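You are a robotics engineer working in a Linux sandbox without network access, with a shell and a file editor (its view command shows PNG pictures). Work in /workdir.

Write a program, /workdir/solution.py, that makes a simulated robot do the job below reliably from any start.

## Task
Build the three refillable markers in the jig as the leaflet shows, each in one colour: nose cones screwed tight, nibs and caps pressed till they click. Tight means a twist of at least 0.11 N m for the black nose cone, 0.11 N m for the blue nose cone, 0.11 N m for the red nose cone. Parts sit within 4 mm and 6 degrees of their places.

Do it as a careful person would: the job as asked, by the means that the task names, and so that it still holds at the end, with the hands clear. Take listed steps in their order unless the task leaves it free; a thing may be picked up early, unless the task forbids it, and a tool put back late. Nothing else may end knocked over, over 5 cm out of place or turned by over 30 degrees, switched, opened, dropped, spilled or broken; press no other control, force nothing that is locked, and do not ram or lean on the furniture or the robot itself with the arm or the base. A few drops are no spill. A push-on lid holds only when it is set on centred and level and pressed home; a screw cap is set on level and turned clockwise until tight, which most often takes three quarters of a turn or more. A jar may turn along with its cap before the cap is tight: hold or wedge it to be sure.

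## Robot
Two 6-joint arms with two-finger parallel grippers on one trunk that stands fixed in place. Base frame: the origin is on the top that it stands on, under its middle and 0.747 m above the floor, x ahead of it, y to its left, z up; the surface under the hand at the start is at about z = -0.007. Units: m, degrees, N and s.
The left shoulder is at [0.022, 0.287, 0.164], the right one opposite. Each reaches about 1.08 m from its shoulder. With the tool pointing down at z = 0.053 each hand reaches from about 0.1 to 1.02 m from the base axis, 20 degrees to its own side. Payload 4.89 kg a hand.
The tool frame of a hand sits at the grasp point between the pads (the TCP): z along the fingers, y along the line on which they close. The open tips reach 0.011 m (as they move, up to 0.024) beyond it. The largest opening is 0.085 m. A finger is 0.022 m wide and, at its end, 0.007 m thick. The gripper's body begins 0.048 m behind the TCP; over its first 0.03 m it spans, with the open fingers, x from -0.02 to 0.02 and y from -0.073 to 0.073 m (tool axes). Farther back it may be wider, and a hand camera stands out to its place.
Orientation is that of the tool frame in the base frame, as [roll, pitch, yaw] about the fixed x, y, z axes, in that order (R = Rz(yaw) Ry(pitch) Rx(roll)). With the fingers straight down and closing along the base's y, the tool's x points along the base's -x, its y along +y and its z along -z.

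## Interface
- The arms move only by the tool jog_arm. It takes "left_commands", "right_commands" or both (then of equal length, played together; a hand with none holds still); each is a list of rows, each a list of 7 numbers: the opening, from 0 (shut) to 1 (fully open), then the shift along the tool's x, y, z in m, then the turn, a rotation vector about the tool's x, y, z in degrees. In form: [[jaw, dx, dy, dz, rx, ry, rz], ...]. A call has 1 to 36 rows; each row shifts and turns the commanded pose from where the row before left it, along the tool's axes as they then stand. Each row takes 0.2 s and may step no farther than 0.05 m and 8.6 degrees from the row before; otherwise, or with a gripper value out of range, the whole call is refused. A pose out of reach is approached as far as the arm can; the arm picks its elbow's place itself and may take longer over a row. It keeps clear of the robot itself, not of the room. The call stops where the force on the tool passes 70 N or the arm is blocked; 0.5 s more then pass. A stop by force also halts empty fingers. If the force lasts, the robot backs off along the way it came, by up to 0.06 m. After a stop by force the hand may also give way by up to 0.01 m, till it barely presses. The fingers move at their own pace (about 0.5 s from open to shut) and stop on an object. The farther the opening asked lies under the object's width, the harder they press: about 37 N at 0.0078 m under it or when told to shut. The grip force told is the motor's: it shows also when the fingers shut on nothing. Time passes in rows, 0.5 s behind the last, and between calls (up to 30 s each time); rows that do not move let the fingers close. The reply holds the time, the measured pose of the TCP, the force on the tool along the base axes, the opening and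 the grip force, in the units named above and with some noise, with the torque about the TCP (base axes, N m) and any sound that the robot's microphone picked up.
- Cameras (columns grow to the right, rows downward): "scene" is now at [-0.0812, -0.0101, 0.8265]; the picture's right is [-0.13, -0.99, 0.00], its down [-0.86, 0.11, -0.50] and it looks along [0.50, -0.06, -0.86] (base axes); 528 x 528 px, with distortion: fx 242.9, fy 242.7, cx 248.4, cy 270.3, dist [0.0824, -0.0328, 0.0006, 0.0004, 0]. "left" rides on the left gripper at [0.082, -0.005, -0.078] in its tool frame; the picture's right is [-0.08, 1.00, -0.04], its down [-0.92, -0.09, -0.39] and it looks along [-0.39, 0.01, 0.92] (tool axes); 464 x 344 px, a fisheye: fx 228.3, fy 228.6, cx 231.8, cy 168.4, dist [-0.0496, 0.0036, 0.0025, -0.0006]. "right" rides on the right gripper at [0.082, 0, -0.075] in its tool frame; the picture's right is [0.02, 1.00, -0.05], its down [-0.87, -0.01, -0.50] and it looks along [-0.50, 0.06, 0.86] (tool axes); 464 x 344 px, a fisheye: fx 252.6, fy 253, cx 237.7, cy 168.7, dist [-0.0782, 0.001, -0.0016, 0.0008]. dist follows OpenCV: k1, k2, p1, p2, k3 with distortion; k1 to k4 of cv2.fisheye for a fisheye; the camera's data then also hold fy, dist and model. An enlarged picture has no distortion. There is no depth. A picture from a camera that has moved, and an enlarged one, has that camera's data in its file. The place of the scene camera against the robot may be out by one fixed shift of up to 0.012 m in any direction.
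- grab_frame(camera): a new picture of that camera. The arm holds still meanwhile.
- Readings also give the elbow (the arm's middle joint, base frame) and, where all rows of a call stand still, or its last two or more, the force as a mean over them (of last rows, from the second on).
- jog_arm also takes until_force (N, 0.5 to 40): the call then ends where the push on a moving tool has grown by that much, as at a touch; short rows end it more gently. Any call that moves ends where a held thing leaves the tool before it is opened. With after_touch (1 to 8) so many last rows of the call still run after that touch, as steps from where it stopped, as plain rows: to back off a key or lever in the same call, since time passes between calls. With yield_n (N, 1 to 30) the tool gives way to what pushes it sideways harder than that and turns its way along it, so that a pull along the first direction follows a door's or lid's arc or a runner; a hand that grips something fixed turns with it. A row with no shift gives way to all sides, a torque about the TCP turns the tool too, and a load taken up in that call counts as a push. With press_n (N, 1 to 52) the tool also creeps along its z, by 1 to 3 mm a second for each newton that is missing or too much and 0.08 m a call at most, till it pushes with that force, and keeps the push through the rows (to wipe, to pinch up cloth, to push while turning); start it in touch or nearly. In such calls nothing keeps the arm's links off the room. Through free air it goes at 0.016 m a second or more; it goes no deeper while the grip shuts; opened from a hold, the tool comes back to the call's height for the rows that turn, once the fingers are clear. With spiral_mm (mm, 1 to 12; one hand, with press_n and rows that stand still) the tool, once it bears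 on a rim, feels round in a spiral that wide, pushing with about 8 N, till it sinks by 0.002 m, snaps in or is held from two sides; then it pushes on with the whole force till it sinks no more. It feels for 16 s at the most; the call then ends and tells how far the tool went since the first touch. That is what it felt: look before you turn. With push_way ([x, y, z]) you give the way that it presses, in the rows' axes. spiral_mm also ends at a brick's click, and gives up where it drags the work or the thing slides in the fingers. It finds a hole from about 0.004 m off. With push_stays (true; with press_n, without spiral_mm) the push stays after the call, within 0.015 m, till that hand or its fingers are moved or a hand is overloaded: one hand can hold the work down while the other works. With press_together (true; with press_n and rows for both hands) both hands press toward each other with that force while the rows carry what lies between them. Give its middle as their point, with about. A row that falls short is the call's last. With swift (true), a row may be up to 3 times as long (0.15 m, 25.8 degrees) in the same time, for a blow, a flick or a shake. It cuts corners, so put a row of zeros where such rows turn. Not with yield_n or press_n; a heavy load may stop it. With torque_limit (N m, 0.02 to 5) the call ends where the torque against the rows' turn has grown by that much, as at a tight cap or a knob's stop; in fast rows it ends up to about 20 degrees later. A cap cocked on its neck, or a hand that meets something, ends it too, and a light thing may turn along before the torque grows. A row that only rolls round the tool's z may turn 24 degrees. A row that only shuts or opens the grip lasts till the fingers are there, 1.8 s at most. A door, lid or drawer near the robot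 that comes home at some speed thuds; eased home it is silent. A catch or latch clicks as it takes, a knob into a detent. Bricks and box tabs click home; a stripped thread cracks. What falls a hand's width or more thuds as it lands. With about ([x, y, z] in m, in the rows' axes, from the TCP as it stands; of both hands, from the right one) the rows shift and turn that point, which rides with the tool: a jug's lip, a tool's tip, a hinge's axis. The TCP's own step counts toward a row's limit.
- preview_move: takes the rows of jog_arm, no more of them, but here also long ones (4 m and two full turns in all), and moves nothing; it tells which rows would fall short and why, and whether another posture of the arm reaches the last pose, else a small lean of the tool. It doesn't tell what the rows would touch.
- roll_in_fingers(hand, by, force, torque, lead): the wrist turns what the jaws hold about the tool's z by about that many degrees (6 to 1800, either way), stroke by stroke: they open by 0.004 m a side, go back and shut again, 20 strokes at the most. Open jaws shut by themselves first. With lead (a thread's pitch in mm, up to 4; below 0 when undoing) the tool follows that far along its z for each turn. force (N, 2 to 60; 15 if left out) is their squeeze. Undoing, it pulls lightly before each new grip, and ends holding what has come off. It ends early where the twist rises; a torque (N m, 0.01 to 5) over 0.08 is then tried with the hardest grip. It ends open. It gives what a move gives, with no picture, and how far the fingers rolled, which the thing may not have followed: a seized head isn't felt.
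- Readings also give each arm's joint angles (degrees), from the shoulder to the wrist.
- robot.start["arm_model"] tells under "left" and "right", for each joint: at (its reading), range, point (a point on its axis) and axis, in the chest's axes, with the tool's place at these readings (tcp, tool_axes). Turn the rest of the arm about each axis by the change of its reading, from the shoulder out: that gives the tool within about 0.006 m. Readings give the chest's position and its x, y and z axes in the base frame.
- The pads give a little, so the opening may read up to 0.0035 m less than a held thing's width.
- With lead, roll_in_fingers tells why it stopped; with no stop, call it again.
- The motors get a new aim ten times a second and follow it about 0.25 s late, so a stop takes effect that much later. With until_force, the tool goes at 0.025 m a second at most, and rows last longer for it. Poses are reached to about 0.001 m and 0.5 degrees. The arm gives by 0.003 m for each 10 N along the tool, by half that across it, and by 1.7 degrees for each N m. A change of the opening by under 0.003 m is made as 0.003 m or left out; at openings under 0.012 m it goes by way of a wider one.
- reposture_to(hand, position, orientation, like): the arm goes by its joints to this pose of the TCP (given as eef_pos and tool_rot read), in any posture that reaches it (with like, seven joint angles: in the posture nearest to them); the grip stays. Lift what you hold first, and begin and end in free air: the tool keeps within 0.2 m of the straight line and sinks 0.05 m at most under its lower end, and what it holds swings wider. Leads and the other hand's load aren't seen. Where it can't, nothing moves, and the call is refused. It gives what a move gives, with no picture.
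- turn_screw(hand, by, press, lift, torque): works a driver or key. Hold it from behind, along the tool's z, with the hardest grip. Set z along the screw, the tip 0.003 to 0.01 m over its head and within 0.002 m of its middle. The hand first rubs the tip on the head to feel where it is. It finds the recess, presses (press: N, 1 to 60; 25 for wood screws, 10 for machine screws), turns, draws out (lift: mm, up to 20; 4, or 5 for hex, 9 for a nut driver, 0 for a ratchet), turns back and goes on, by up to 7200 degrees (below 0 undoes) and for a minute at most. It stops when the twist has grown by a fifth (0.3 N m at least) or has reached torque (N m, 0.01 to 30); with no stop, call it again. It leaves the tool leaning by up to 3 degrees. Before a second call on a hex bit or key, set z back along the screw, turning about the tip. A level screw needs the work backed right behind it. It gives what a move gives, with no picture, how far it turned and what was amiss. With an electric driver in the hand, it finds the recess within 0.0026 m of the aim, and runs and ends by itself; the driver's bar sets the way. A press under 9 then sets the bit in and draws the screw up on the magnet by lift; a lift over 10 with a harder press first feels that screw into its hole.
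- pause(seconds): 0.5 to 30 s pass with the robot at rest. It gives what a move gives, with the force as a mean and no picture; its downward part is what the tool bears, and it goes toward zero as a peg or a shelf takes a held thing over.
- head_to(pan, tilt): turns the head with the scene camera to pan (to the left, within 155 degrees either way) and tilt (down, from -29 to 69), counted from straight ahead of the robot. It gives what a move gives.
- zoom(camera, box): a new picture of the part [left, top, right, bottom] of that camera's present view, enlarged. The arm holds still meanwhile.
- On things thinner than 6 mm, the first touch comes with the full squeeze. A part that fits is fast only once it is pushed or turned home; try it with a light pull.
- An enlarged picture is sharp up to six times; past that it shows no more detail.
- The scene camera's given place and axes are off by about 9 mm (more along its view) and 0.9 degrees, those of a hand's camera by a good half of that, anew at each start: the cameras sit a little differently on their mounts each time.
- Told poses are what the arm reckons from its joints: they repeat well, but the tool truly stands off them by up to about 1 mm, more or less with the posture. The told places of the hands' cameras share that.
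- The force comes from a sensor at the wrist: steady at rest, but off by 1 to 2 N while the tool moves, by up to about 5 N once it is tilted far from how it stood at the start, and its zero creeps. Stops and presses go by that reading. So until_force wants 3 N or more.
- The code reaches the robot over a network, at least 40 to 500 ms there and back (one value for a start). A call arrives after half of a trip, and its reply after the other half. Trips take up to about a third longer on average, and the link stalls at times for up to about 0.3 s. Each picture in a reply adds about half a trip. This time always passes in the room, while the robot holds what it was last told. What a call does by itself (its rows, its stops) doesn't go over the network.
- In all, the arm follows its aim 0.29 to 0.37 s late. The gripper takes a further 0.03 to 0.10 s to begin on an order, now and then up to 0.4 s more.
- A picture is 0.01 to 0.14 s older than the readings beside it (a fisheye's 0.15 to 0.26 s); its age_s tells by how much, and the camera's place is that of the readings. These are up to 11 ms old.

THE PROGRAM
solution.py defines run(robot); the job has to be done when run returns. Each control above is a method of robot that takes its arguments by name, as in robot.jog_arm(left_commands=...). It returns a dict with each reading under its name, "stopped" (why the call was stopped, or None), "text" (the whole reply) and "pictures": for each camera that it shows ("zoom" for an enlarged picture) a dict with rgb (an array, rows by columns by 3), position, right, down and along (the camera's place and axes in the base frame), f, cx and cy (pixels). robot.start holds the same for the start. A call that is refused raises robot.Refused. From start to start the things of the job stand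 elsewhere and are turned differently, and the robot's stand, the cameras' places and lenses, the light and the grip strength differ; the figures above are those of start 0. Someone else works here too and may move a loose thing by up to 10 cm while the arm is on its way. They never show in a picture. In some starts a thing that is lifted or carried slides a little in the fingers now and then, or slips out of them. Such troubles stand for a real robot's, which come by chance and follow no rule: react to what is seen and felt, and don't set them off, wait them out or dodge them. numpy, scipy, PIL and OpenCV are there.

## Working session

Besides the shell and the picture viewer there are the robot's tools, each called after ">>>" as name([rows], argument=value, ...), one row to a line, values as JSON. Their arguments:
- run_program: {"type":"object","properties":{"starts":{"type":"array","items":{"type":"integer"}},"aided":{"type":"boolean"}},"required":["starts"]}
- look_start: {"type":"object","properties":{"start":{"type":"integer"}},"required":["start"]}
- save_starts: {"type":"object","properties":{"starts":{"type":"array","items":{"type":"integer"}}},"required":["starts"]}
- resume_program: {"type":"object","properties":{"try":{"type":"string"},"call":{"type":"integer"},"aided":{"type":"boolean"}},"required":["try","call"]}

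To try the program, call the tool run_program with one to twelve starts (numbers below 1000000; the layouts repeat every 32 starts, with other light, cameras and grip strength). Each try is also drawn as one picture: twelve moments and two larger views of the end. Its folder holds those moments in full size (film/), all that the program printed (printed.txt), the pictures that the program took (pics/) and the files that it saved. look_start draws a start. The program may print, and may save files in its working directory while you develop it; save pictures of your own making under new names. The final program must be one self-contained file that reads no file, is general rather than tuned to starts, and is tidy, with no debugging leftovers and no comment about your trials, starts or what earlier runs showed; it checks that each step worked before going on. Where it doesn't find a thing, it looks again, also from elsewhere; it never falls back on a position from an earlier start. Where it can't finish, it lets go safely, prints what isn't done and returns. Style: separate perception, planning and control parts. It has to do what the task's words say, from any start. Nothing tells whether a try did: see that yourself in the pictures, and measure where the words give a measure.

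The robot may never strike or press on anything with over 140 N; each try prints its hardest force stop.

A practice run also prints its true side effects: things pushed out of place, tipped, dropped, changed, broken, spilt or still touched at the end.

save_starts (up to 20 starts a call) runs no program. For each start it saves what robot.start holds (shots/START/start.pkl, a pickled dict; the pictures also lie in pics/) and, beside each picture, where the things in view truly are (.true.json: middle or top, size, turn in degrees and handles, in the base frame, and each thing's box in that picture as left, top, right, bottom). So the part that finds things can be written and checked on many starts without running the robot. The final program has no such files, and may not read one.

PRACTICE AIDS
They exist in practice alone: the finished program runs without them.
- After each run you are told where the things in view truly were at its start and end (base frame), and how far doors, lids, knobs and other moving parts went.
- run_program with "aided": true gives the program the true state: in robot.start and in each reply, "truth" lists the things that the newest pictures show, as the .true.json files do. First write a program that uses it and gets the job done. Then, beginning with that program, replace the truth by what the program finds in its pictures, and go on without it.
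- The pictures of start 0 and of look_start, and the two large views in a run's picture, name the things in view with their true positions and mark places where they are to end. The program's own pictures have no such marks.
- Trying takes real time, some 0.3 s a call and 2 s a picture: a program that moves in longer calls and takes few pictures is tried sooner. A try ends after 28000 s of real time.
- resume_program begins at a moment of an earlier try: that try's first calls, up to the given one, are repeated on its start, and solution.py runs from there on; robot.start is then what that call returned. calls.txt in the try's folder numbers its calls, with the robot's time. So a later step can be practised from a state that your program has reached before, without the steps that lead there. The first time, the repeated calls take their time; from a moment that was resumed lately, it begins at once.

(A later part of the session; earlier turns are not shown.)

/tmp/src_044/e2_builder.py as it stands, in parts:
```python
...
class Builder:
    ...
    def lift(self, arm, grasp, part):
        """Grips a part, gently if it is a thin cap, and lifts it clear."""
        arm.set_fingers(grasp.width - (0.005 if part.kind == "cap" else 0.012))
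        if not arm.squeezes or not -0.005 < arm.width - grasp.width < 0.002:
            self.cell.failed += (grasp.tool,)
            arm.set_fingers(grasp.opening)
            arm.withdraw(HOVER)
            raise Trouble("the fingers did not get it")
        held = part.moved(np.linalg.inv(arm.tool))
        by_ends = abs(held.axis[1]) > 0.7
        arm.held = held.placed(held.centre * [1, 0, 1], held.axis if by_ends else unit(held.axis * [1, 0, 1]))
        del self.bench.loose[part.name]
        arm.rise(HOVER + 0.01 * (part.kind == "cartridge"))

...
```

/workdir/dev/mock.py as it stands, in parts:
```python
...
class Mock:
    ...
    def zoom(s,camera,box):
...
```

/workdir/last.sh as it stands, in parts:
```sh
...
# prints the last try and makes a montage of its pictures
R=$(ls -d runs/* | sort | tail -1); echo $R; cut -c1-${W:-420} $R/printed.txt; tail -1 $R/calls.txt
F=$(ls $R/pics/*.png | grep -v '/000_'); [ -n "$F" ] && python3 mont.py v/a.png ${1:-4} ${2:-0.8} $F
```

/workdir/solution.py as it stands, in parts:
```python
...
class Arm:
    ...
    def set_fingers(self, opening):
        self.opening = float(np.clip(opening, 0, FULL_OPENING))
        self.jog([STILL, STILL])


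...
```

```bash
cd /workdir && grep -n "left the tool" runs/045_start113/calls.txt | cut -c1-260; n=$(grep -n "left the tool" runs/045_start113/calls.txt | head -1 | cut -d: -f1); echo $n; head -3 runs/045_start113/calls.txt | cut -c1-250; ls runs/045_start113/film; cat src/c2_plans.py
```

```text
1 1.6 s jog_arm
2 3.0 s jog_arm
3 8.8 s jog_arm
00_0s.png
01_53s.png
02_163s.png
03_286s.png
04_440s.png
05_690s.png
06_1052s.png
07_1296s.png
08_1600s.png
09_1983s.png
10_2717s.png
11_3097s.png


def ease(space, tools, start, rise, gap):
    """The cost of each pose for the arm and the hand's body: little room, a joint near its limit, a long way."""
    postures = space.arm.posture(tools)
    gaps, slack = space.body_gap(postures), space.arm.solve(postures)[2]
    gaps[slack < 1.5 - 0.5 * space.whim] = -1
    fine = gaps > gap
    if rise and fine.any():
        gaps[fine] = np.minimum(gaps[fine], space.gap(postures[fine] + np.r_[UP * rise, 0, 0, 0]) + gap)
    costs = np.clip(1 - gaps / 0.015, 0, 1) + np.clip(1 - slack / 15, 0, 1) + 0.6 * posture_distance(postures, start)
    return np.where(gaps > gap, costs + space.whim * RANDOM.random(len(costs)), np.inf)


def view_pose(mount, point, heading, tilt, distance, off=25):
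    """The tool pose from which the hand's camera sees a point, `off` degrees from the fingers' way toward them."""
    axes = tool_axes(heading, tilt)
    return pose(point - axes @ (mount[:3, 3] + turn(Y, -off) @ UP * distance), axes)


def apart(ways, taken):
    """The cost of looking from directions that are close to one already taken."""
    return np.clip(50 - angle_between(ways, taken), 0, None) / 15


def plan_view(space, mount, start, tools, costs, points, hiders, gap=0.012):
    """Of the given tool poses, the best one to see the points from: (cost, tool)."""
    cameras = tools @ mount
    off_view = angle_between(cameras[:, :3, 2], points.mean(0) - cameras[:, :3, 3]) > 30
    costs = costs + 8 * off_view + posture_distance(space.arm.posture(tools), start)
    costs += space.whim * RANDOM.random(len(tools))
    costs[space.gap_at(tools) < gap] = np.inf
    best = (np.inf, None)
    for i in np.argsort(costs):
        if costs[i] >= best[0]:
            break
        eye = cameras[i, :3, 3]
        own = space.arm.link_solids(tools[i]) + [s for s in hand_solids(tools[i], space.opening) if s.name != "camera"]
        own += [] if space.held is None else space.held.moved(tools[i]).solids()
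        hidden = np.any([solid.blocks(eye, points) for solid in hiders + own], 0).mean()
        best = min(best, (costs[i] + 8 * hidden, tools[i]), key=lambda view: view[0])
    return best


HOVER = 0.035
GRIP_DEPTH = 0.006  # how far the finger tips go past the point on the axis at which a part is held


@dataclass(frozen=True, eq=False)
class Grasp:
    tool: np.ndarray
    width: float  # of the part between the pads
    opening: float
    cost: float
    lay_at: np.ndarray = None  # where the tool lays the part down, if it is only to be moved


def way_up(tool):
    """The steepest way along the pads: open fingers come and go by it without touching what is between them."""
    return unit(UP - tool[:3, 1] * tool[2, 1])


def hovering(tool, height):
    return shifted(tool, way_up(tool) * height)


def grasps_at(floor, point, along, across, width, cost, aside=0.0):
    """Grasps, wide and narrow, with the finger tips clear of the floor.

    The point comes to lie between the pads, `aside` from their middle line.
    """
    axes = np.column_stack([np.cross(across, along), across, along])
    for margin in (0.006, 0.0035, 0.002):
        corner = PAD_HALF_WIDTH * abs(axes[2, 0]) + aside * axes[2, 0] + (width / 2 + margin + 0.0075) * abs(across[2])
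        depth = min(GRIP_DEPTH, (point[2] - floor - 0.0003 - corner) / max(-along[2], 0.1))
        if depth > 0.0005 + 0.004 * abs(across[2]):
            place = point + axes @ [-aside, 0, depth - tip_reach(width)]
            yield Grasp(pose(place, axes), width, width + 2 * margin, cost + (aside / 0.0075) ** 4)


def side_grasps(part, floor, holds, slants, asides=(0,)):
    """Grasps across a part. With a small slant the hand comes from its top end."""
    if abs(part.axis[2]) > 0.8:
        sides = [(0, side) for side in turn(part.axis, np.arange(0, 360, 20)) @ axes_about(part.axis)[:, 0]]
        slants = (0, 25) if part.axis[2] > 0 else (130, 120)
    else:
        sides = [(np.sqrt(abs(lean) / 6), turn(part.axis, lean) @ axes_about(part.axis)[:, 1])
                 for lean in (0, 12, -12, 22, -22, 32, -32)]
    for (i, hold), (j, slant), (cost, side) in itertools.product(enumerate(holds), enumerate(slants), sides):
        point, across = part.at(hold * part.scale / 1000), np.cross(part.axis, side)
        along = -turn(across, slant) @ part.axis
        for way, aside in itertools.product((1, -1), asides):
            camera_below = way < 0 < slant
            yield from grasps_at(floor, point, along, way * across, 2 * part.radius,
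                                 cost + 2 * i / len(holds) + 0.3 * j + 0.6 * camera_below, aside)


def end_grasps(part, floor):
    """Grasps of a short, lying part by its ends; a slim one may also lie askew between the pads."""
    beside, above, _ = axes_about(part.axis).T
    section = np.vstack([part.at(part.profile[:, 0]) + way * part.profile[:, 1:] * beside for way in (1, -1)])
    for skew in (0, 12, -12, 24, -24, 36, -36) if part.kind == "nib" else (0,):
        across = turn(above, skew) @ part.axis
        ends = section[np.argsort(section @ across)[[0, -1]]] if skew else np.array([part.foot, part.top])
        width, spread = np.ptp(ends @ across), np.ptp(ends @ np.cross(above, across))
        asides = {way * max(0, aside - spread / 2) for aside in (0, 0.004, 0.0075, 0.009) for way in (1, -1)}
        for lean, aside, way in itertools.product((0, 6, -6, 14, -14, 25, -25, 40, -40), asides, (1, -1)):
            if spread * abs(np.sin(np.radians(lean))) < 0.004:
                yield from grasps_at(floor, ends.mean(0), -turn(across, lean) @ above, way * across, width,
                                     1 + abs(lean) / 30 + (skew / 24) ** 2, aside)


def any_grasps(part, floor):
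    """Grasps that will do to move a part elsewhere: anywhere across it, or by its ends."""
    length = PROFILES[part.kind][-1][0]
    holds = sorted(np.linspace(-1, {"cone": 27, "nib": 29, "barrel": 89}.get(part.kind, length), 8),
                   key=lambda hold: abs(hold - 0.45 * length))
    grasps = [*side_grasps(part, floor, holds, (90, 78, 102, 65, 115))]
    if abs(part.axis[2]) < 0.35:
        steep = side_grasps(part, floor, holds[:5], (65, 115, 55, 125, 45, 135), (0.0075, -0.0075))
        grasps += [*steep, *(end_grasps(part, floor) if length < 50 else ())]
    return grasps


def likeness(a, b):
    """From 1 for the same tool pose down to 0 for quite another."""
    shift, degrees = distance_between(a, b)
    return max(0, 1 - shift / 0.02 - degrees / 30)


def ranked(space, part, grasps, start):
    """The grasps that there is room for, best first."""
    ground = [s for s in space.solids if s.name in ("table", "board") and s.centre[2] + s.half[2] < part.lowest + 0.003]
    things = [replace(s, skin=s.skin + np.clip(gap_to([s], part.surface()), -0.002, 0))  # nothing reaches into the part
              for s in space.solids if s not in ground]
    found, sizes = [], lambda grasp: (round(grasp.opening, 3), round(grasp.width, 3))
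    for (opening, width), some in itertools.groupby(sorted(grasps, key=sizes), sizes):
        some, room = list(some), replace(space, opening=opening)
        tools = np.array([grasp.tool for grasp in some])
        coming = [hovering(tool, HOVER / 2) for tool in tools]
        gaps = np.min([replace(room, solids=things, opening=fingers).finger_gap(poses)
                       for fingers, poses in ((opening, coming), (opening, tools), (width, tools))], 0)
        above_ground = replace(room, solids=ground).finger_gap(tools) > -0.0005
        fine = np.flatnonzero(above_ground & (gaps > 0.0007 - 0.0008 * space.whim))
        for i, cost in zip(fine, ease(room, tools[fine], start, HOVER, 0.001) if len(fine) else ()):
            play = min(gaps[i], (some[i].opening - some[i].width) / 2, 0.005)
            cost += 4 * (1 - play / 0.005) ** 2 + 2 * sum(likeness(tools[i], tool) for tool in space.failed)
            found += [replace(some[i], cost=some[i].cost + cost)] * bool(cost < np.inf)
    return sorted(found, key=lambda grasp: grasp.cost)


def setting_poses(held, target):
    """The tool poses that bring a held part to the target, one for each turn about its axis."""
    turns = turn(target.axis, np.arange(0, 360, 10)) @ turn_onto(held.axis, target.axis)
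    return np.array([pose(target.foot - axes @ held.foot, axes) for axes in turns])


def plan_setting(space, bench, held, start):
    """How to hold a part as it goes into its marker: (cost, the tool pose with the part at the entry)."""
    step = STEPS[held.kind]
    entry, caught, seat = (setting_poses(held, bench.in_marker(held.kind, held.colour, height))
                           for height in (step.entry, step.caught - 2, step.seat))
    space = replace(space, opening=2 * held.radius + 0.01, held=None)
    costs = np.where(space.finger_gap(caught) > 0.001, 0, np.inf)
    deepest = caught if held.kind == "cartridge" else seat
    costs += ease(space, deepest, start, entry[0, 2, 3] - deepest[0, 2, 3] + 0.025, 0.003)
    return costs.min(), entry[costs.argmin()]


def plan_building(space, bench, part, start):
    """The best grasp with which the arm can put a loose part into its marker, or None."""
    step, best, tried = STEPS[part.kind], None, set()
    grasps = side_grasps(part, bench.board.floor_under(part), step.holds, step.slants)
    for grasp in ranked(space, part, grasps, start):
        held = part.moved(np.linalg.inv(grasp.tool))
        manner = tuple(np.rint(np.r_[held.foot / 0.002, held.axis / 0.05]))
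        if best is not None and grasp.cost > best.cost or held.axis[2] > 0.1 or manner in tried:
            continue
        tried.add(manner)
        cost = grasp.cost + plan_setting(space, bench, held, space.arm.posture(grasp.tool))[0]
        if cost < (np.inf if best is None else best.cost):
            best = replace(grasp, cost=cost)
    return best


def laying_pose(held, target):
    """The tool pose that lays a held part down as the target lies, with the hand above it."""
    def axes(axis, above):
        across = unit(np.cross(axis, above))
        return np.column_stack([axis, across, np.cross(axis, across)])

    turned = axes(target.axis, UP) @ axes(held.axis, -UP).T
    return pose(target.foot - turned @ held.foot, turned)


def free_places(bench, part):
    """Places to lay a part down, best first: empty cradles, then open ground. Each comes as the ways to lie there."""
    others = solids_of(other for other in bench.loose.values() if other.name != part.name)
    if part.kind == "barrel":
        yield [way for way in racked(part.kind, part.colour, bench.board) if gap_to(others, way.surface()) > 0.01]
    spots = np.array([bench.board.point(x, y, 0) for x in range(-140, 101, 20) for y in range(-340, 341, 20)])
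    room = gap_to(bench.hiders([part]) + bench.cloths, spots[:, None] + UP * 0.01, part.length / 2, 0.04)
    costs = norm(spots - part.centre) + 0.5 * norm(spots - bench.jig.frame[:3, 3]) - 15 * room
    costs[room < 0.012] = np.inf
    for _ in range(6):
        if costs.min() < np.inf:
            spot = spots[costs.argmin()]
            costs[norm(spots - spot) < 0.07] = np.inf
            yield [part.placed(spot + UP * part.radius, direction(heading)) for heading in range(0, 360, 30)]


def plan_moving(space, bench, part, start, judge):
    """The best way to lay a part down in a better place, or None. `judge` gives the cost of going on from there."""
    grasps, best = ranked(space, part, any_grasps(part, bench.board.floor_under(part)), start), None
    for grasp in grasps[::max(1, len(grasps) // 4)]:
        held, room = part.moved(np.linalg.inv(grasp.tool)), replace(space, opening=grasp.opening)
        for targets in filter(None, free_places(bench, part)):
            tools = np.array([laying_pose(held, target) for target in targets])
            costs = grasp.cost + ease(room, tools, space.arm.posture(grasp.tool), HOVER, 0.004)
            costs[room.finger_gap(tools) < -0.0005] = np.inf
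            for i in np.argsort(costs):
                least = np.inf if best is None else best.cost
                cost = costs[i] + judge(targets[i]) if costs[i] < least else np.inf
                if cost < least:
                    best = replace(grasp, cost=cost, lay_at=tools[i])
            if best is not None and best.cost < grasp.cost + 3.5:
                break
        if best is not None:
            break
    return best


def brought_to(tool, held, target):
    """The pose nearest to `tool` with which the held part is where the target is."""
    axes = turn_onto(held.moved(tool).axis, target.axis) @ tool[:3, :3]
    return pose(target.foot - axes @ held.foot, axes)


def waiting_poses(entry):
    """Poses beside and above a marker's entry from which the camera may see past the held part, with their costs."""
    side = unit(entry[:3, 1] * [1, 1, 0])
    shifts = np.array([np.cross(UP, side) * ahead + side * aside + UP * up for ahead, aside, up in
                       itertools.product((0, 0.035, -0.035, 0.065, -0.065), (0, 0.04, -0.04), (0.015, 0.035))])
    return np.array([shifted(entry, shift) for shift in shifts]), 8 * norm(shifts)


def free_depth(space, tool, most):
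    """How far the fingers can go straight down from a pose without touching anything."""
    depths = np.arange(0, most, 0.001)
    touching = space.finger_gap([shifted(tool, -UP * depth) for depth in depths]) < 0.0005
    return depths[max(touching.argmax() - 1, 0)] if touching.any() else most
```

```bash
cd /workdir && awk '$2>1700 && $2<2250' runs/045_start113/calls.txt | awk '{printf "%s:%s:%s ", $1,$2,substr($4,1,1)}'; echo; ls runs/045_start113/pics | grep png | sort -n | awk -F_ '{printf "%s ", $1}' | fold -w 200 | tail -8; for r in runs/04[0-5]_start*; do grep -H "left the tool" $r/printed.txt | sed -E 's/printed.txt//; s/: the held.*//' ; done
```

```text
696:1700.5:z 697:1703.8:j 698:1704.2:z 699:1705.0:z 700:1710.0:j 701:1717.4:j 702:1717.9:z 703:1718.5:z 704:1725.4:j 705:1725.8:z 706:1726.3:z 707:1732.2:j 708:1732.5:z 709:1733.2:z 710:1735.9:j 711:1736.2:z 712:1736.8:z 713:1744.7:j 714:1749.6:j 715:1750.0:z 716:1750.5:z 717:1758.2:j 718:1758.6:z 719:1759.2:z 720:1767.4:j 721:1767.8:z 722:1768.4:z 723:1773.5:j 724:1779.6:j 725:1780.0:z 726:1780.5:z 727:1783.5:j 728:1783.8:z 729:1784.4:z 730:1788.9:j 731:1789.3:z 732:1789.9:z 733:1799.0:j 734:1801.2:j 735:1805.8:j 736:1806.2:z 737:1806.8:z 738:1811.8:j 739:1819.4:j 740:1819.8:z 741:1820.4:z 742:1828.6:j 743:1833.0:j 744:1833.4:z 745:1834.0:z 746:1838.8:j 747:1846.4:j 748:1846.8:z 749:1847.4:z 750:1850.4:j 751:1850.8:z 752:1851.4:z 753:1857.8:j 754:1858.3:z 755:1859.0:z 756:1867.5:j 757:1871.2:j 758:1871.6:z 759:1872.1:z 760:1879.8:j 761:1880.3:z 762:1880.9:z 763:1886.2:j 764:1886.6:z 765:1887.2:z 766:1893.3:j 767:1893.8:z 768:1894.3:z 769:1901.0:j 770:1906.7:j 771:1907.1:z 772:1907.7:z 773:1915.4:j 774:1915.9:z 775:1916.5:z 776:1920.0:j 777:1920.3:z 778:1920.9:z 779:1928.1:j 780:1932.9:j 781:1933.4:z 782:1934.1:z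 783:1938.4:j 784:1938.8:z 785:1939.4:z 786:1947.7:j 787:1948.2:z 788:1948.8:z 789:1952.9:j 790:1959.4:j 791:1959.8:z 792:1960.4:z 793:1967.6:j 794:1967.9:z 795:1968.5:z 796:1973.4:j 797:1973.8:z 798:1974.3:z 799:1983.3:j 800:1988.0:j 801:1988.4:z 802:1989.0:z 803:1994.0:j 804:2001.1:j 805:2001.5:z 806:2002.1:z 807:2011.2:j 808:2014.0:j 809:2018.4:j 810:2018.8:z 811:2019.5:z 812:2024.3:j 813:2031.5:j 814:2031.9:z 815:2032.6:z 816:2040.4:j 817:2040.8:z 818:2041.4:z 819:2048.2:j 820:2048.6:z 821:2049.1:z 822:2057.2:j 823:2062.3:j 824:2062.7:z 825:2063.2:z 826:2067.6:j 827:2068.1:z 828:2068.7:z 829:2076.0:j 830:2076.3:z 831:2076.9:z 832:2083.4:j 833:2083.8:z 834:2084.5:z 835:2090.4:j 836:2094.8:j 837:2095.2:z 838:2095.8:z 839:2103.3:j 840:2103.8:z 841:2104.3:z 842:2107.1:j 843:2107.5:z 844:2108.2:z 845:2117.0:j 846:2118.2:j 847:2123.1:j 848:2123.5:z 849:2124.2:z 850:2128.9:j 851:2129.3:z 852:2129.9:z 853:2135.3:j 854:2135.8:z 855:2136.3:z 856:2141.4:j 857:2147.4:j 858:2147.8:z 859:2148.4:z 860:2151.3:j 861:2151.7:z 862:2152.3:z 863:2157.9:j 864:2158.4:z 865:2158.9:z 866:2167.4:j 867:2173.4:j 868:2173.8:z 869:2174.4:z 870:2180.9:j 871:2189.5:j 872:2192.3:j 873:2192.8:z 874:2193.4:z 875:2202.7:j 876:2204.1:j 877:2210.4:j 878:2210.8:z 879:2211.4:z 880:2218.0:j 881:2223.2:j 882:2223.6:z 883:2224.2:z 884:2231.8:j 885:2232.2:z 886:2232.8:z 887:2238.9:j 888:2244.1:j 889:2244.5:z 890:2245.1:z 
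581 583 585 587 596 597 611 613 615 617 619 626 627 639 641 643 645 647 654 655 672 674 676 678 680 688 690 692 704 706 709 717 718 733 735 737 738 740 742 744 753 755 756 758 759 762 763 765 766 768 
769 771 772 775 776 778 779 781 782 786 787 789 790 792 793 797 798 801 802 805 806 809 810 812 813 815 816 819 820 823 824 826 827 829 830 833 834 836 837 839 840 843 844 846 847 849 850 853 854 856 
857 859 860 864 865 868 869 873 874 877 878 880 881 883 884 887 888 890 891 893 894 896 897 901 902 904 905 907 908 912 913 915 916 918 919 922 923 925 926 928 929 932 933 937 938 943 944 947 948 950 
951 954 955 957 958 960 961 963 964 966 967 970 971 973 974 976 977 981 982 985 986 988 989 992 993 995 996 998 999 1002 1003 1007 1008 1011 1012 1015 1016 1018 1019 1022 1023 1028 1029 1031 1032 1034
 1035 1037 1038 1041 1042 1044 1047 1048 1050 1051 1054 1055 1057 1058 1060 1061 1063 1064 1067 1068 1070 1071 1074 1075 1079 1080 1082 1083 1085 1086 1090 1091 1094 1095 1098 1099 1102 1103 1105 1106
 1108 1109 1112 1113 1115 1116 1118 1119 1121 1122 1125 1126 1129 1130 1132 1133 1137 1138 1140 1141 1143 1144 1147 1148 1150 1151 1153 1154 1158 1159 1162 1163 1166 1167 1170 1171 1173 1174 1176 1177
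 1181 1182 1184 1185 1187 1188 1190 1191 1194 1195 1197 1198 1200 1201 1204 1205 1207 1208 1210 1211 1214 1215 1217 1218 1220 1221 1225 1226 1229 1230 1235 1236 1239 1240 1242 1243 1245 1246 1249 1250
 1252 1253 1255 1256 1258 1259 1262 1263 runs/040_start95/:1199 black nib: stopped in row 16 (right hand)
runs/043_start106/:1564 red cap: stopped in row 5 (right hand)
runs/043_start120/:552 black cartridge: stopped in row 5 (left hand)
runs/044_start126/:red cap: stopped in row 15 (right hand)
runs/045_start108/:blue cap: stopped in row 1 (right hand)
runs/045_start113/:blue cap: stopped in row 8 (right hand)
runs/045_start113/:blue cap: stopped in row 15 (right hand)
runs/045_start116/:red nib: stopped in row 4 (right hand)
```

```bash
cd /workdir && export OMP_NUM_THREADS=1 && python3 - <<'E'
import glob,cv2,numpy as np,json
fs=sorted(glob.glob('runs/045_start113/pics/*zoom.png'),key=lambda f:int(f.split('/')[-1].split('_')[0]))
T=[]
for f in fs:
    n=int(f.split('/')[-1].split('_')[0])
    if 672<=n<=756:
        im=cv2.imread(f); im=cv2.resize(np.clip(im*(120/im.mean()),0,255).astype('uint8'),(220,220),interpolation=cv2.INTER_AREA)
        cv2.putText(im,str(n),(3,14),0,.5,(0,255,255),1); T.append(im)
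while len(T)%6: T.append(T[0]*0)
cv2.imwrite('/tmp/v.png',np.vstack([np.hstack(T[i:i+6]) for i in range(0,len(T),6)]))
E
awk '$1>=610 && $1<700' runs/045_start113/calls.txt | awk '{printf "%s:%s:%s ", $1,$2,substr($4,1,1)}'
```

```text
610:1477.5:j 611:1478.9:j 612:1480.3:j 613:1481.7:j 614:1484.4:j 615:1484.8:z 616:1488.7:j 617:1489.1:z 618:1496.3:j 619:1496.8:z 620:1501.3:j 621:1501.7:z 622:1506.9:j 623:1507.4:z 624:1509.1:j 625:1512.4:j 626:1514.3:j 627:1516.0:j 628:1518.8:j 629:1522.7:j 630:1523.3:z 631:1531.0:j 632:1531.4:z 633:1547.9:j 634:1548.3:z 635:1549.9:j 636:1551.3:j 637:1552.7:j 638:1556.1:j 639:1557.7:j 640:1559.5:j 641:1561.7:j 642:1566.8:j 643:1568.4:j 644:1570.0:j 645:1573.3:j 646:1573.7:z 647:1578.7:j 648:1579.0:z 649:1589.2:j 650:1591.6:j 651:1592.0:z 652:1593.6:j 653:1595.0:j 654:1598.4:j 655:1600.3:j 656:1602.1:j 657:1608.3:j 658:1608.7:z 659:1609.2:z 660:1611.5:j 661:1613.0:j 662:1614.4:j 663:1620.0:j 664:1622.1:j 665:1623.7:j 666:1625.7:j 667:1630.5:j 668:1631.9:j 669:1633.3:j 670:1634.7:j 671:1640.1:j 672:1641.6:j 673:1644.3:j 674:1644.8:z 675:1648.4:j 676:1648.8:z 677:1653.7:j 678:1654.1:z 679:1654.7:z 680:1658.6:j 681:1659.0:z 682:1665.6:j 683:1665.9:z 684:1673.7:j 685:1674.2:z 686:1675.8:j 687:1679.2:j 688:1680.5:j 689:1682.4:j 690:1684.2:j 691:1688.2:j 692:1695.5:j 693:1696.0:z 694:1699.6:j 695:1700.0:z 696:1700.5:z 697:1703.8:j 698:1704.2:z 699:1705.0:z 
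```

View /tmp/v.png

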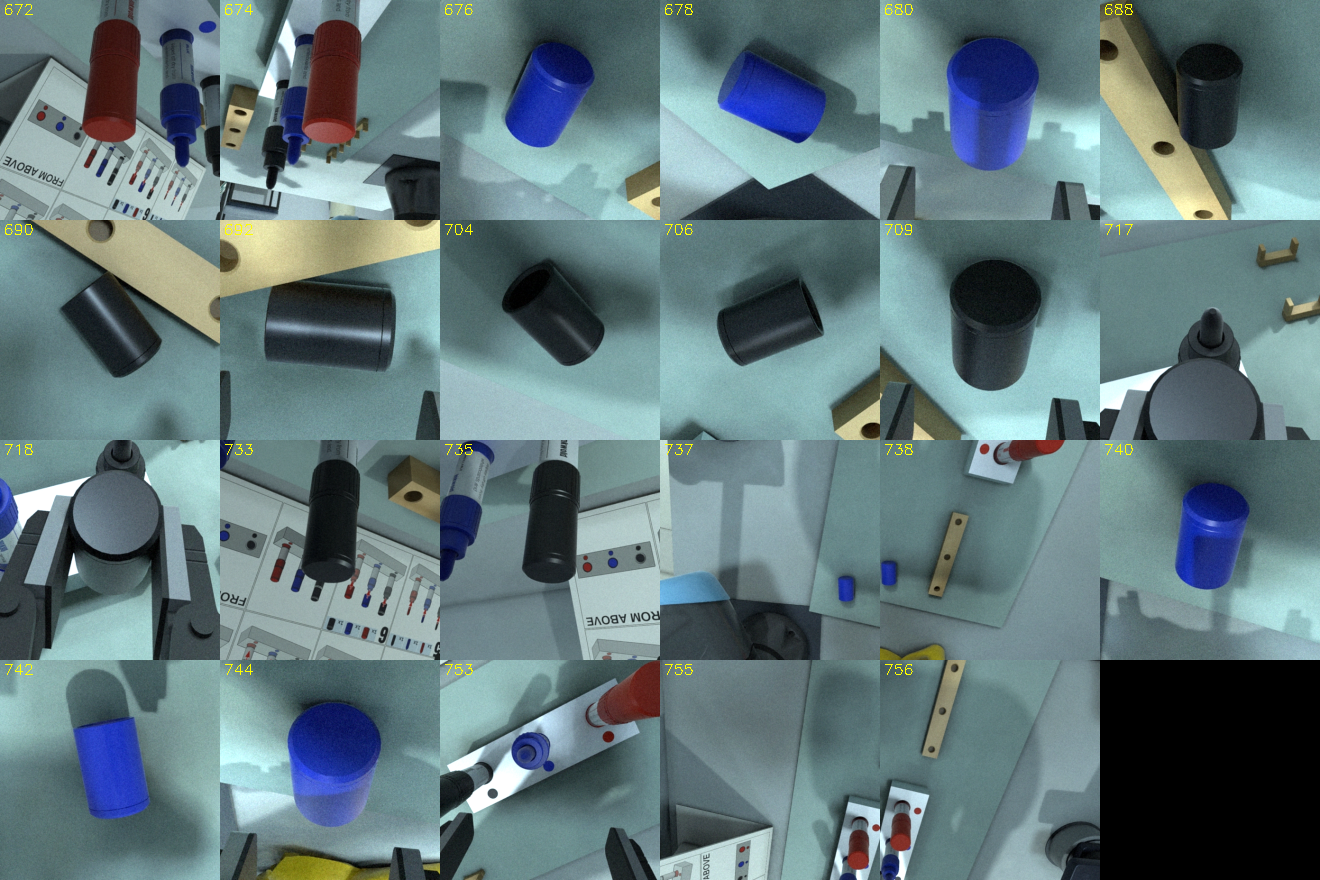

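```bash
cd /workdir && grep -n -B3 -A22 "^STEPS" src/a_geometry.py; grep -n -A16 "^PROFILES" src/a_geometry.py; grep -n -A14 "class Step" src/a_geometry.py; cat dev/dbg.py; ls runs | sed 's/_.*//' | uniq -c | tail -12
```

```text
259-    slants: tuple  # angles between the fingers and its axis, best first
260-
261-
262:STEPS = {  # in the order of the leaflet
263-    "barrel": Step(34, 14, 0, 0, (57, 52, 62, 68), (55, 62, 48, 70, 80)),
264-    "cartridge": Step(100.8, 96.5, 93, 5.2, (88, 70, 55), (55, 65, 45, 80)),
265-    "cone": Step(113.3, 99.5, 97, 90.2, (17, 12, 23, 6), (62, 70, 54, 80, 88)),
266-    "nib": Step(130.2, 125, 118, 116.4, (27.5, 24, 19), (80, 75, 85, 90)),
267-    "cap": Step(150.6, 125, 119.5, 117.4, (23, 18, 30, 36), (62, 70, 54, 80, 88)),
268-}
269-
270-
271-@dataclass(frozen=True, eq=False)
272-class Jig:
273-    """`frame` is at the middle of the jig's underside, with y along its holes; `colours` go with rising y."""
274-    frame: np.ndarray
275-    scale: float
276-    colours: tuple
277-
278-    HEIGHT, PITCH, DOT_X, HOLE_X, FLOOR = 0.042, 0.08, -0.024, 0.005, 0.008
279-
280-    @classmethod
281-    def under(cls, dots, colours):
282-        """The jig that has these three dots, which are on the side toward the robot."""
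283-        if np.cross(dots[2] - dots[0], UP) @ dots[1] < 0:
284-            dots, colours = dots[::-1], colours[::-1]
170:PROFILES = {
171-    "barrel": [(0, 12.1), (0.7, 12.7), (44, 12.7), (44.1, 13.1), (89, 13.1), (90, 11.3), (100, 11.3)],
172-    "cartridge": [(0, 7.4), (0.7, 8), (107.3, 8), (108, 7.4)],
173-    "cone": [(0, 14.1), (0.9, 14.9), (23, 14.9), (23.8, 14.4), (26.9, 14.3), (27, 10.4), (39.6, 10.4), (40, 10)],
174-    "nib": [(0, 4.1), (1, 5), (25.5, 5), (28.5, 4.6), (31.5, 3.6), (34, 1.3)],
175-    "cap": [(0, 13.7), (0.4, 14), (39.6, 14), (41, 12.6)],
176-    "dot": [(0, 6.7), (0.01, 6.7)],  # the colour dot in front of each hole of the jig
177-    "mouth": [(0, 8.5), (0.01, 8.5)],  # the dark opening of an empty barrel
178-}
179-MOUTH_HEIGHT = 99.3
180-CONVEX_PIECES = {"barrel": (slice(0, 3), slice(3, 5), slice(5, 7)), "cone": (slice(0, 5), slice(5, 8))}
181-
182-
183-@dataclass(frozen=True, eq=False)
184-class Part:
185-    """A turned part of a marker: `foot` is the middle of its lower end, `axis` points to its upper."""
186-    kind: str
252:class Step:
253-    """How one kind of part goes in. Sizes are in millimetres at scale 1; heights count from the barrel's foot."""
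254-    entry: float  # the top of what is there before it
255-    caught: float  # with its foot below this, the part is in and may be let go
256-    rest: float  # where its foot comes to rest by its own weight
257-    seat: float  # the height of its foot when it is home
258-    holds: tuple  # how far above its foot it may be held, best first
259-    slants: tuple  # angles between the fingers and its axis, best first
260-
261-
262-STEPS = {  # in the order of the leaflet
263-    "barrel": Step(34, 14, 0, 0, (57, 52, 62, 68), (55, 62, 48, 70, 80)),
264-    "cartridge": Step(100.8, 96.5, 93, 5.2, (88, 70, 55), (55, 65, 45, 80)),
265-    "cone": Step(113.3, 99.5, 97, 90.2, (17, 12, 23, 6), (62, 70, 54, 80, 88)),
266-    "nib": Step(130.2, 125, 118, 116.4, (27.5, 24, 19), (80, 75, 85, 90)),


# ---- debugging wrapper
import pickle,time,builtins,sys,traceback,os
np.set_printoptions(precision=4,suppress=True,linewidth=250)
_LOG=open('log.txt','a',buffering=1); _G=dict(t=0,n=0,truth={},depth=0,recs=[],np=0)
_KN={'barrel':'barrel','cartridge':'ink cartridge','cone':'nose cone','nib':'felt nib','cap':'broad cap'}
def L(*a): builtins.print('%6.1f #%d'%(_G['t'],_G['n']),' '*_G['depth'],*a,file=_LOG)
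def print(*a): builtins.print('%.0f'%_G['t'],*[str(x)[:110] for x in a]); L('PRINT',*a)
def _tr(p):
    t=_G['truth'].get(p.colour+' '+_KN.get(p.kind,''))
    return '' if t is None else 'err%s tilt%s'%(((p.centre-t['centre'])*1000).round(1),t.get('tilt'))
def _s(x):
    if isinstance(x,Part): return '<%s %s ax%s %s>'%(x.name,x.centre,x.axis.round(2),_tr(x))
    if isinstance(x,Arm): return x.hand
    if isinstance(x,Grasp): return '<G c%.1f m%.1f w%.0f %s>'%(x.cost,(x.opening-x.width)*500,x.width*1000,'MOVE' if x.lay_at is not None else '')
    if isinstance(x,Picture): return 'pic%s'%_ID.get(id(x.rgb))
    if isinstance(x,np.ndarray): return str(x[:3,3]) if x.shape==(4,4) else (str(x) if x.size<7 else 'arr')
    if isinstance(x,(list,tuple)): return '['+' '.join(_s(y) for y in x[:4])+']'
    if isinstance(x,float): return '%.4g'%x
    return str(x) if isinstance(x,(str,int,bool,np.bool_,type(None))) else '.'
_ID={}
class _Spy:
    def __init__(s,r): s.r=r; s.start=r.start; s.Refused=r.Refused
    def __getattr__(s,n):
        def f(**k):
            x=getattr(s.r,n)(**k); _G['n']+=1; _G['t']=x.get('time_s',_G['t'])
            if n=='zoom': _G['truth']={t['name']:t for t in x.get('truth',[])}; _G['raw']=x['pictures']['zoom']['rgb']
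            if n=='jog_arm':
                h='left' if 'left_commands' in k else 'right'; o={a:b for a,b in k.items() if 'commands' not in a and a!='push_way'}
                ex=[y[:130] for y in x['text'].split('\n') if not y.startswith(('left_','right_','time_s','chest','head')) and 'joints allow' not in y]
                L('    jog',h[0],len(k[h+'_commands']),o or '',x[h+'_eef_pos'],x[h+'_joint angles'][6],'F',x[h+'_ft_force'],'M',x[h+'_ft_torque'][2],'w',x[h+'_gripper_width'],x[h+'_finger_force'],*ex)
            x.pop('truth',None); return x
        return f
def _wrap(o,n,enter=True):
    f=getattr(o,n)
    def g(*a,**k):
        if enter: L('>',n,*[_s(x) for x in a[1:]])
        _G['depth']+=1; t=time.process_time()
        try: r=f(*a,**k)
        except Exception as e: _G['depth']-=1; L('!',n,repr(e)[:150]); raise
        _G['depth']-=1
        if r is not None or not enter: L('<',n,_s(r),'cpu%.1f'%(time.process_time()-t))
        return r
    setattr(o,n,g)
for _n in 'add reach lift insert let_go lay_down take_back press screw make_room'.split(): _wrap(Builder,_n)
for _n in 'survey jig_is_in_place calibrate_hand look_over inspect confirm see_held see_target see_marker'.split(): _wrap(Scout,_n)
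_enl=Camera.enlarge
def _enlarge(s,carrier,point,radius,blockers):
    p=_enl(s,carrier,point,radius,blockers); _G['np']+=1; _ID[id(p.rgb)]=_G['np']; b=_G['b']
    fr=sys._getframe(1); names=[]
    while fr: names.append(fr.f_code.co_name); fr=fr.f_back
    tag=next((n for n in names if n in('inspect','confirm','see_held','see_target','see_marker','look_over','calibrate_hand','find_jig')),'?')
    pickle.dump(dict(n=_G['np'],call=_G['n'],tag=tag,cam=s.name,rgb=cv2.imencode('.png',_G['raw'])[1],frame=p.frame,f=p.f,middle=p.middle,carrier=carrier,truth=_G['truth'],point=point,state=_state(b)),_PK); _PK.flush()
    L('    pic',_G['np'],tag,s.name,'d%.2f el%.0f'%(norm(p.place-point),90-angle_between(p.place-point,UP))); return p
Camera.enlarge=_enlarge; _PK=open('pics.pkl','wb')
def _state(b):
    P=lambda p:None if p is None else (p.kind,p.colour,p.scale,p.foot,p.axis); n=b.bench; S=lambda l:[vars(x) for x in l]
    return dict(arms={h:(a.tool,a.width,P(a.held),a.camera.fix,a.camera.told_mount,a.opening) for h,a in b.cell.arms.items()},jig=n.jig and vars(n.jig),board=n.board and vars(n.board),leaflet=S(n.leaflet),cloths=S(n.cloths),
      loose=[P(p) for p in n.loose.values()],heights={c:dict(h) for c,h in n.heights.items()},axes=dict(n.axes),done=set(b.done),job=_G.get('job'))
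_add=Builder.add
def _add2(s,kind,colour): _G['job']=(kind,colour); pickle.dump(dict(tag='add',call=_G['n'],state=_state(s)),_PK); return _add(s,kind,colour)
Builder.add=_add2
def _spy_fn(n,fmt,callers):
    f=globals()[n]
    def g(*a,**k):
        r=f(*a,**k)
        if sys._getframe(1).f_code.co_name in callers: L('  ',n,fmt(r,*a))
        return r
    globals()[n]=g
_spy_fn('locate',lambda r,*a:_s(r),('inspect',)); _spy_fn('fit_held',lambda r,*a:_s(r)+' was '+_tr(a[0]),('see_held',))
_spy_fn('fit_outlines',lambda r,*a:'%.2f n%d %s %s'%(r.match,r.count,((apply(r.motion,a[0][-1].top)-a[0][-1].top)*1000).round(1),_s(a[0][-1].moved(r.motion))),('confirm','see_marker','see_target'))
_spy_fn('best_set',lambda r,*a:' '.join('%s %.2f %s'%(p.name,next(s for s,q in a[0] if q is p),p.centre.round(3)) for p in r),('survey',))
_spy_fn('find_leaflet',lambda r,*a:_s(r),('place_leaflet',))
_init=Builder.__init__
def _init2(s,r): _init(s,r); _G['b']=s
Builder.__init__=_init2; _run=run
def run(robot):
    pickle.dump({k:v for k,v in robot.start.items()},open('start.pkl','wb')); T0=time.time()
    try: _run(_Spy(robot))
    except Exception: L(traceback.format_exc()); builtins.print(traceback.format_exc()[-700:])
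    L('END real %.0f cpu %.0f'%(time.time()-T0,time.process_time()))
      1 034
     12 035
     12 036
      1 037
      1 038
     12 039
      4 040
      1 041
      1 042
     12 043
     12 044
     12 045
```

```bash
cd /workdir && for r in runs/0*_start*; do grep -H "left the tool" $r/printed.txt 2>/dev/null | sed -E 's/printed.txt//; s/: the held.*//' ; done; n=$(grep -n "left the tool" runs/043_start106/log.txt | head -1 | cut -d: -f1); sed -n "$((n-8)),$((n+2))p" runs/043_start106/log.txt | sed -E 's/ +/ /g' | cut -c1-260
```

```text
runs/019_start0/:25 t 474.6 [0.3906, -0.1567, 0.1482] roll 176.0 F [-4.0, 24.99, 7.46] M [-0.23, -0.06, -0.03] w 0.0197 36.7 [(126.0, 4, [0.095, 0.135]), (-101.0, 3, [0.009, 0.106])] ['stopped in row 4 (left hand)
runs/022_start0/:FAR real 179 t 273.9 [0.4087, -0.1486, 0.1288] [-179.2, 0.6, 139.2] F [0.2, -0.6, -0.3] M [0.07, 0.02, 0.0] w 0.0167 0.1 ['stopped in row 4 (right hand)
runs/031_start19/:1188 black nib: stopped in row 21 (right hand)
runs/031_start22/:1352 black cap: stopped in row 4 (right hand)
runs/031_start8/:1575 red cap: stopped in row 15 (right hand)
runs/032_start20/:1394 black nib: stopped in row 12 (left hand)
runs/035_start10/:1352 red cap: stopped in row 4 (right hand)
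runs/035_start10/:1380 blue cap: stopped in row 14 (right hand)
runs/036_start35/:1255 black cap: stopped in row 27 (right hand)
runs/036_start45/:1244 black nib: stopped in row 6 (right hand)
runs/040_start95/:1199 black nib: stopped in row 16 (right hand)
runs/043_start106/:1564 red cap: stopped in row 5 (right hand)
runs/043_start120/:552 black cartridge: stopped in row 5 (left hand)
runs/044_start126/:red cap: stopped in row 15 (right hand)
runs/045_start108/:blue cap: stopped in row 1 (right hand)
runs/045_start113/:blue cap: stopped in row 8 (right hand)
runs/045_start113/:blue cap: stopped in row 15 (right hand)
runs/045_start116/:red nib: stopped in row 4 (right hand)
1554.8 #719 < confirm [-0.0008 -0.001 -0.0001] cpu0.1
1556.1 #720 jog r 2 [0.2207, -0.2213, 0.0651] -124.2 F [1.2, 0.1, -2.4] M 0.07 w 0.04 0.1
1559.2 #721 jog r 12 {'until_force': 4} [0.2149, -0.2247, 0.0362] -125.0 F [1.2, 0.4, -2.4] M 0.09 w 0.04 0.1
1559.2 #721 < reach <G c2.4 m6.0 w28 > cpu0.2
1559.2 #721 > lift right <G c2.4 m6.0 w28 > <red cap [ 0.2057 -0.2163 0.0185] ax[ 0.51 -0.86 -0. ] err[-0.3 -0.3 0.5] tilt90>
1561.2 #722 jog r 2 [0.2149, -0.2247, 0.0363] -125.0 F [1.1, 0.5, -2.3] M 0.08 w 0.0281 24.2
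1562.8 #723 jog r 4 [0.215, -0.2248, 0.0709] -125.0 F [0.8, 0.6, -2.6] M 0.06 w 0.0278 23.6
1562.8 #723 > insert right
1564.5 #724 jog r 29 [0.2155, -0.2249, 0.1958] -124.9 F [1.1, 0.4, -2.1] M 0.07 w 0.0211 0.1 heard: thud stopped in row 5 (right hand): the held thing left the tool; the commanded pose is now the measured one
1564.5 #724 ! insert Trouble('stopped in row 5 (right hand): the held thing left the tool; the commanded pose is now the measured one')
1564.5 #724 > take_back right <G c2.4 m6.0 w28 >
```

```bash
cd /workdir && python3 - <<'E'
p='src/e2_builder.py'; s=open(p).read()
a='''        """Grips a part, gently if it is a thin cap, and lifts it clear."""
        arm.set_fingers(grasp.width - (0.005 if part.kind == "cap" else 0.012))
'''
b='''        """Grips a part and lifts it clear."""
        arm.set_fingers(grasp.width - 0.012)
'''
assert a in s; open(p,'w').write(s.replace(a,b))
E
cat src/*.py > solution.py && diff solution.py /tmp/solution_044.py; python3 -m py_compile solution.py && echo ok
```

```text
2029,2030c2029,2030
<         """Grips a part and lifts it clear."""
<         arm.set_fingers(grasp.width - 0.012)
---
>         """Grips a part, gently if it is a thin cap, and lifts it clear."""
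>         arm.set_fingers(grasp.width - (0.005 if part.kind == "cap" else 0.012))
ok
```

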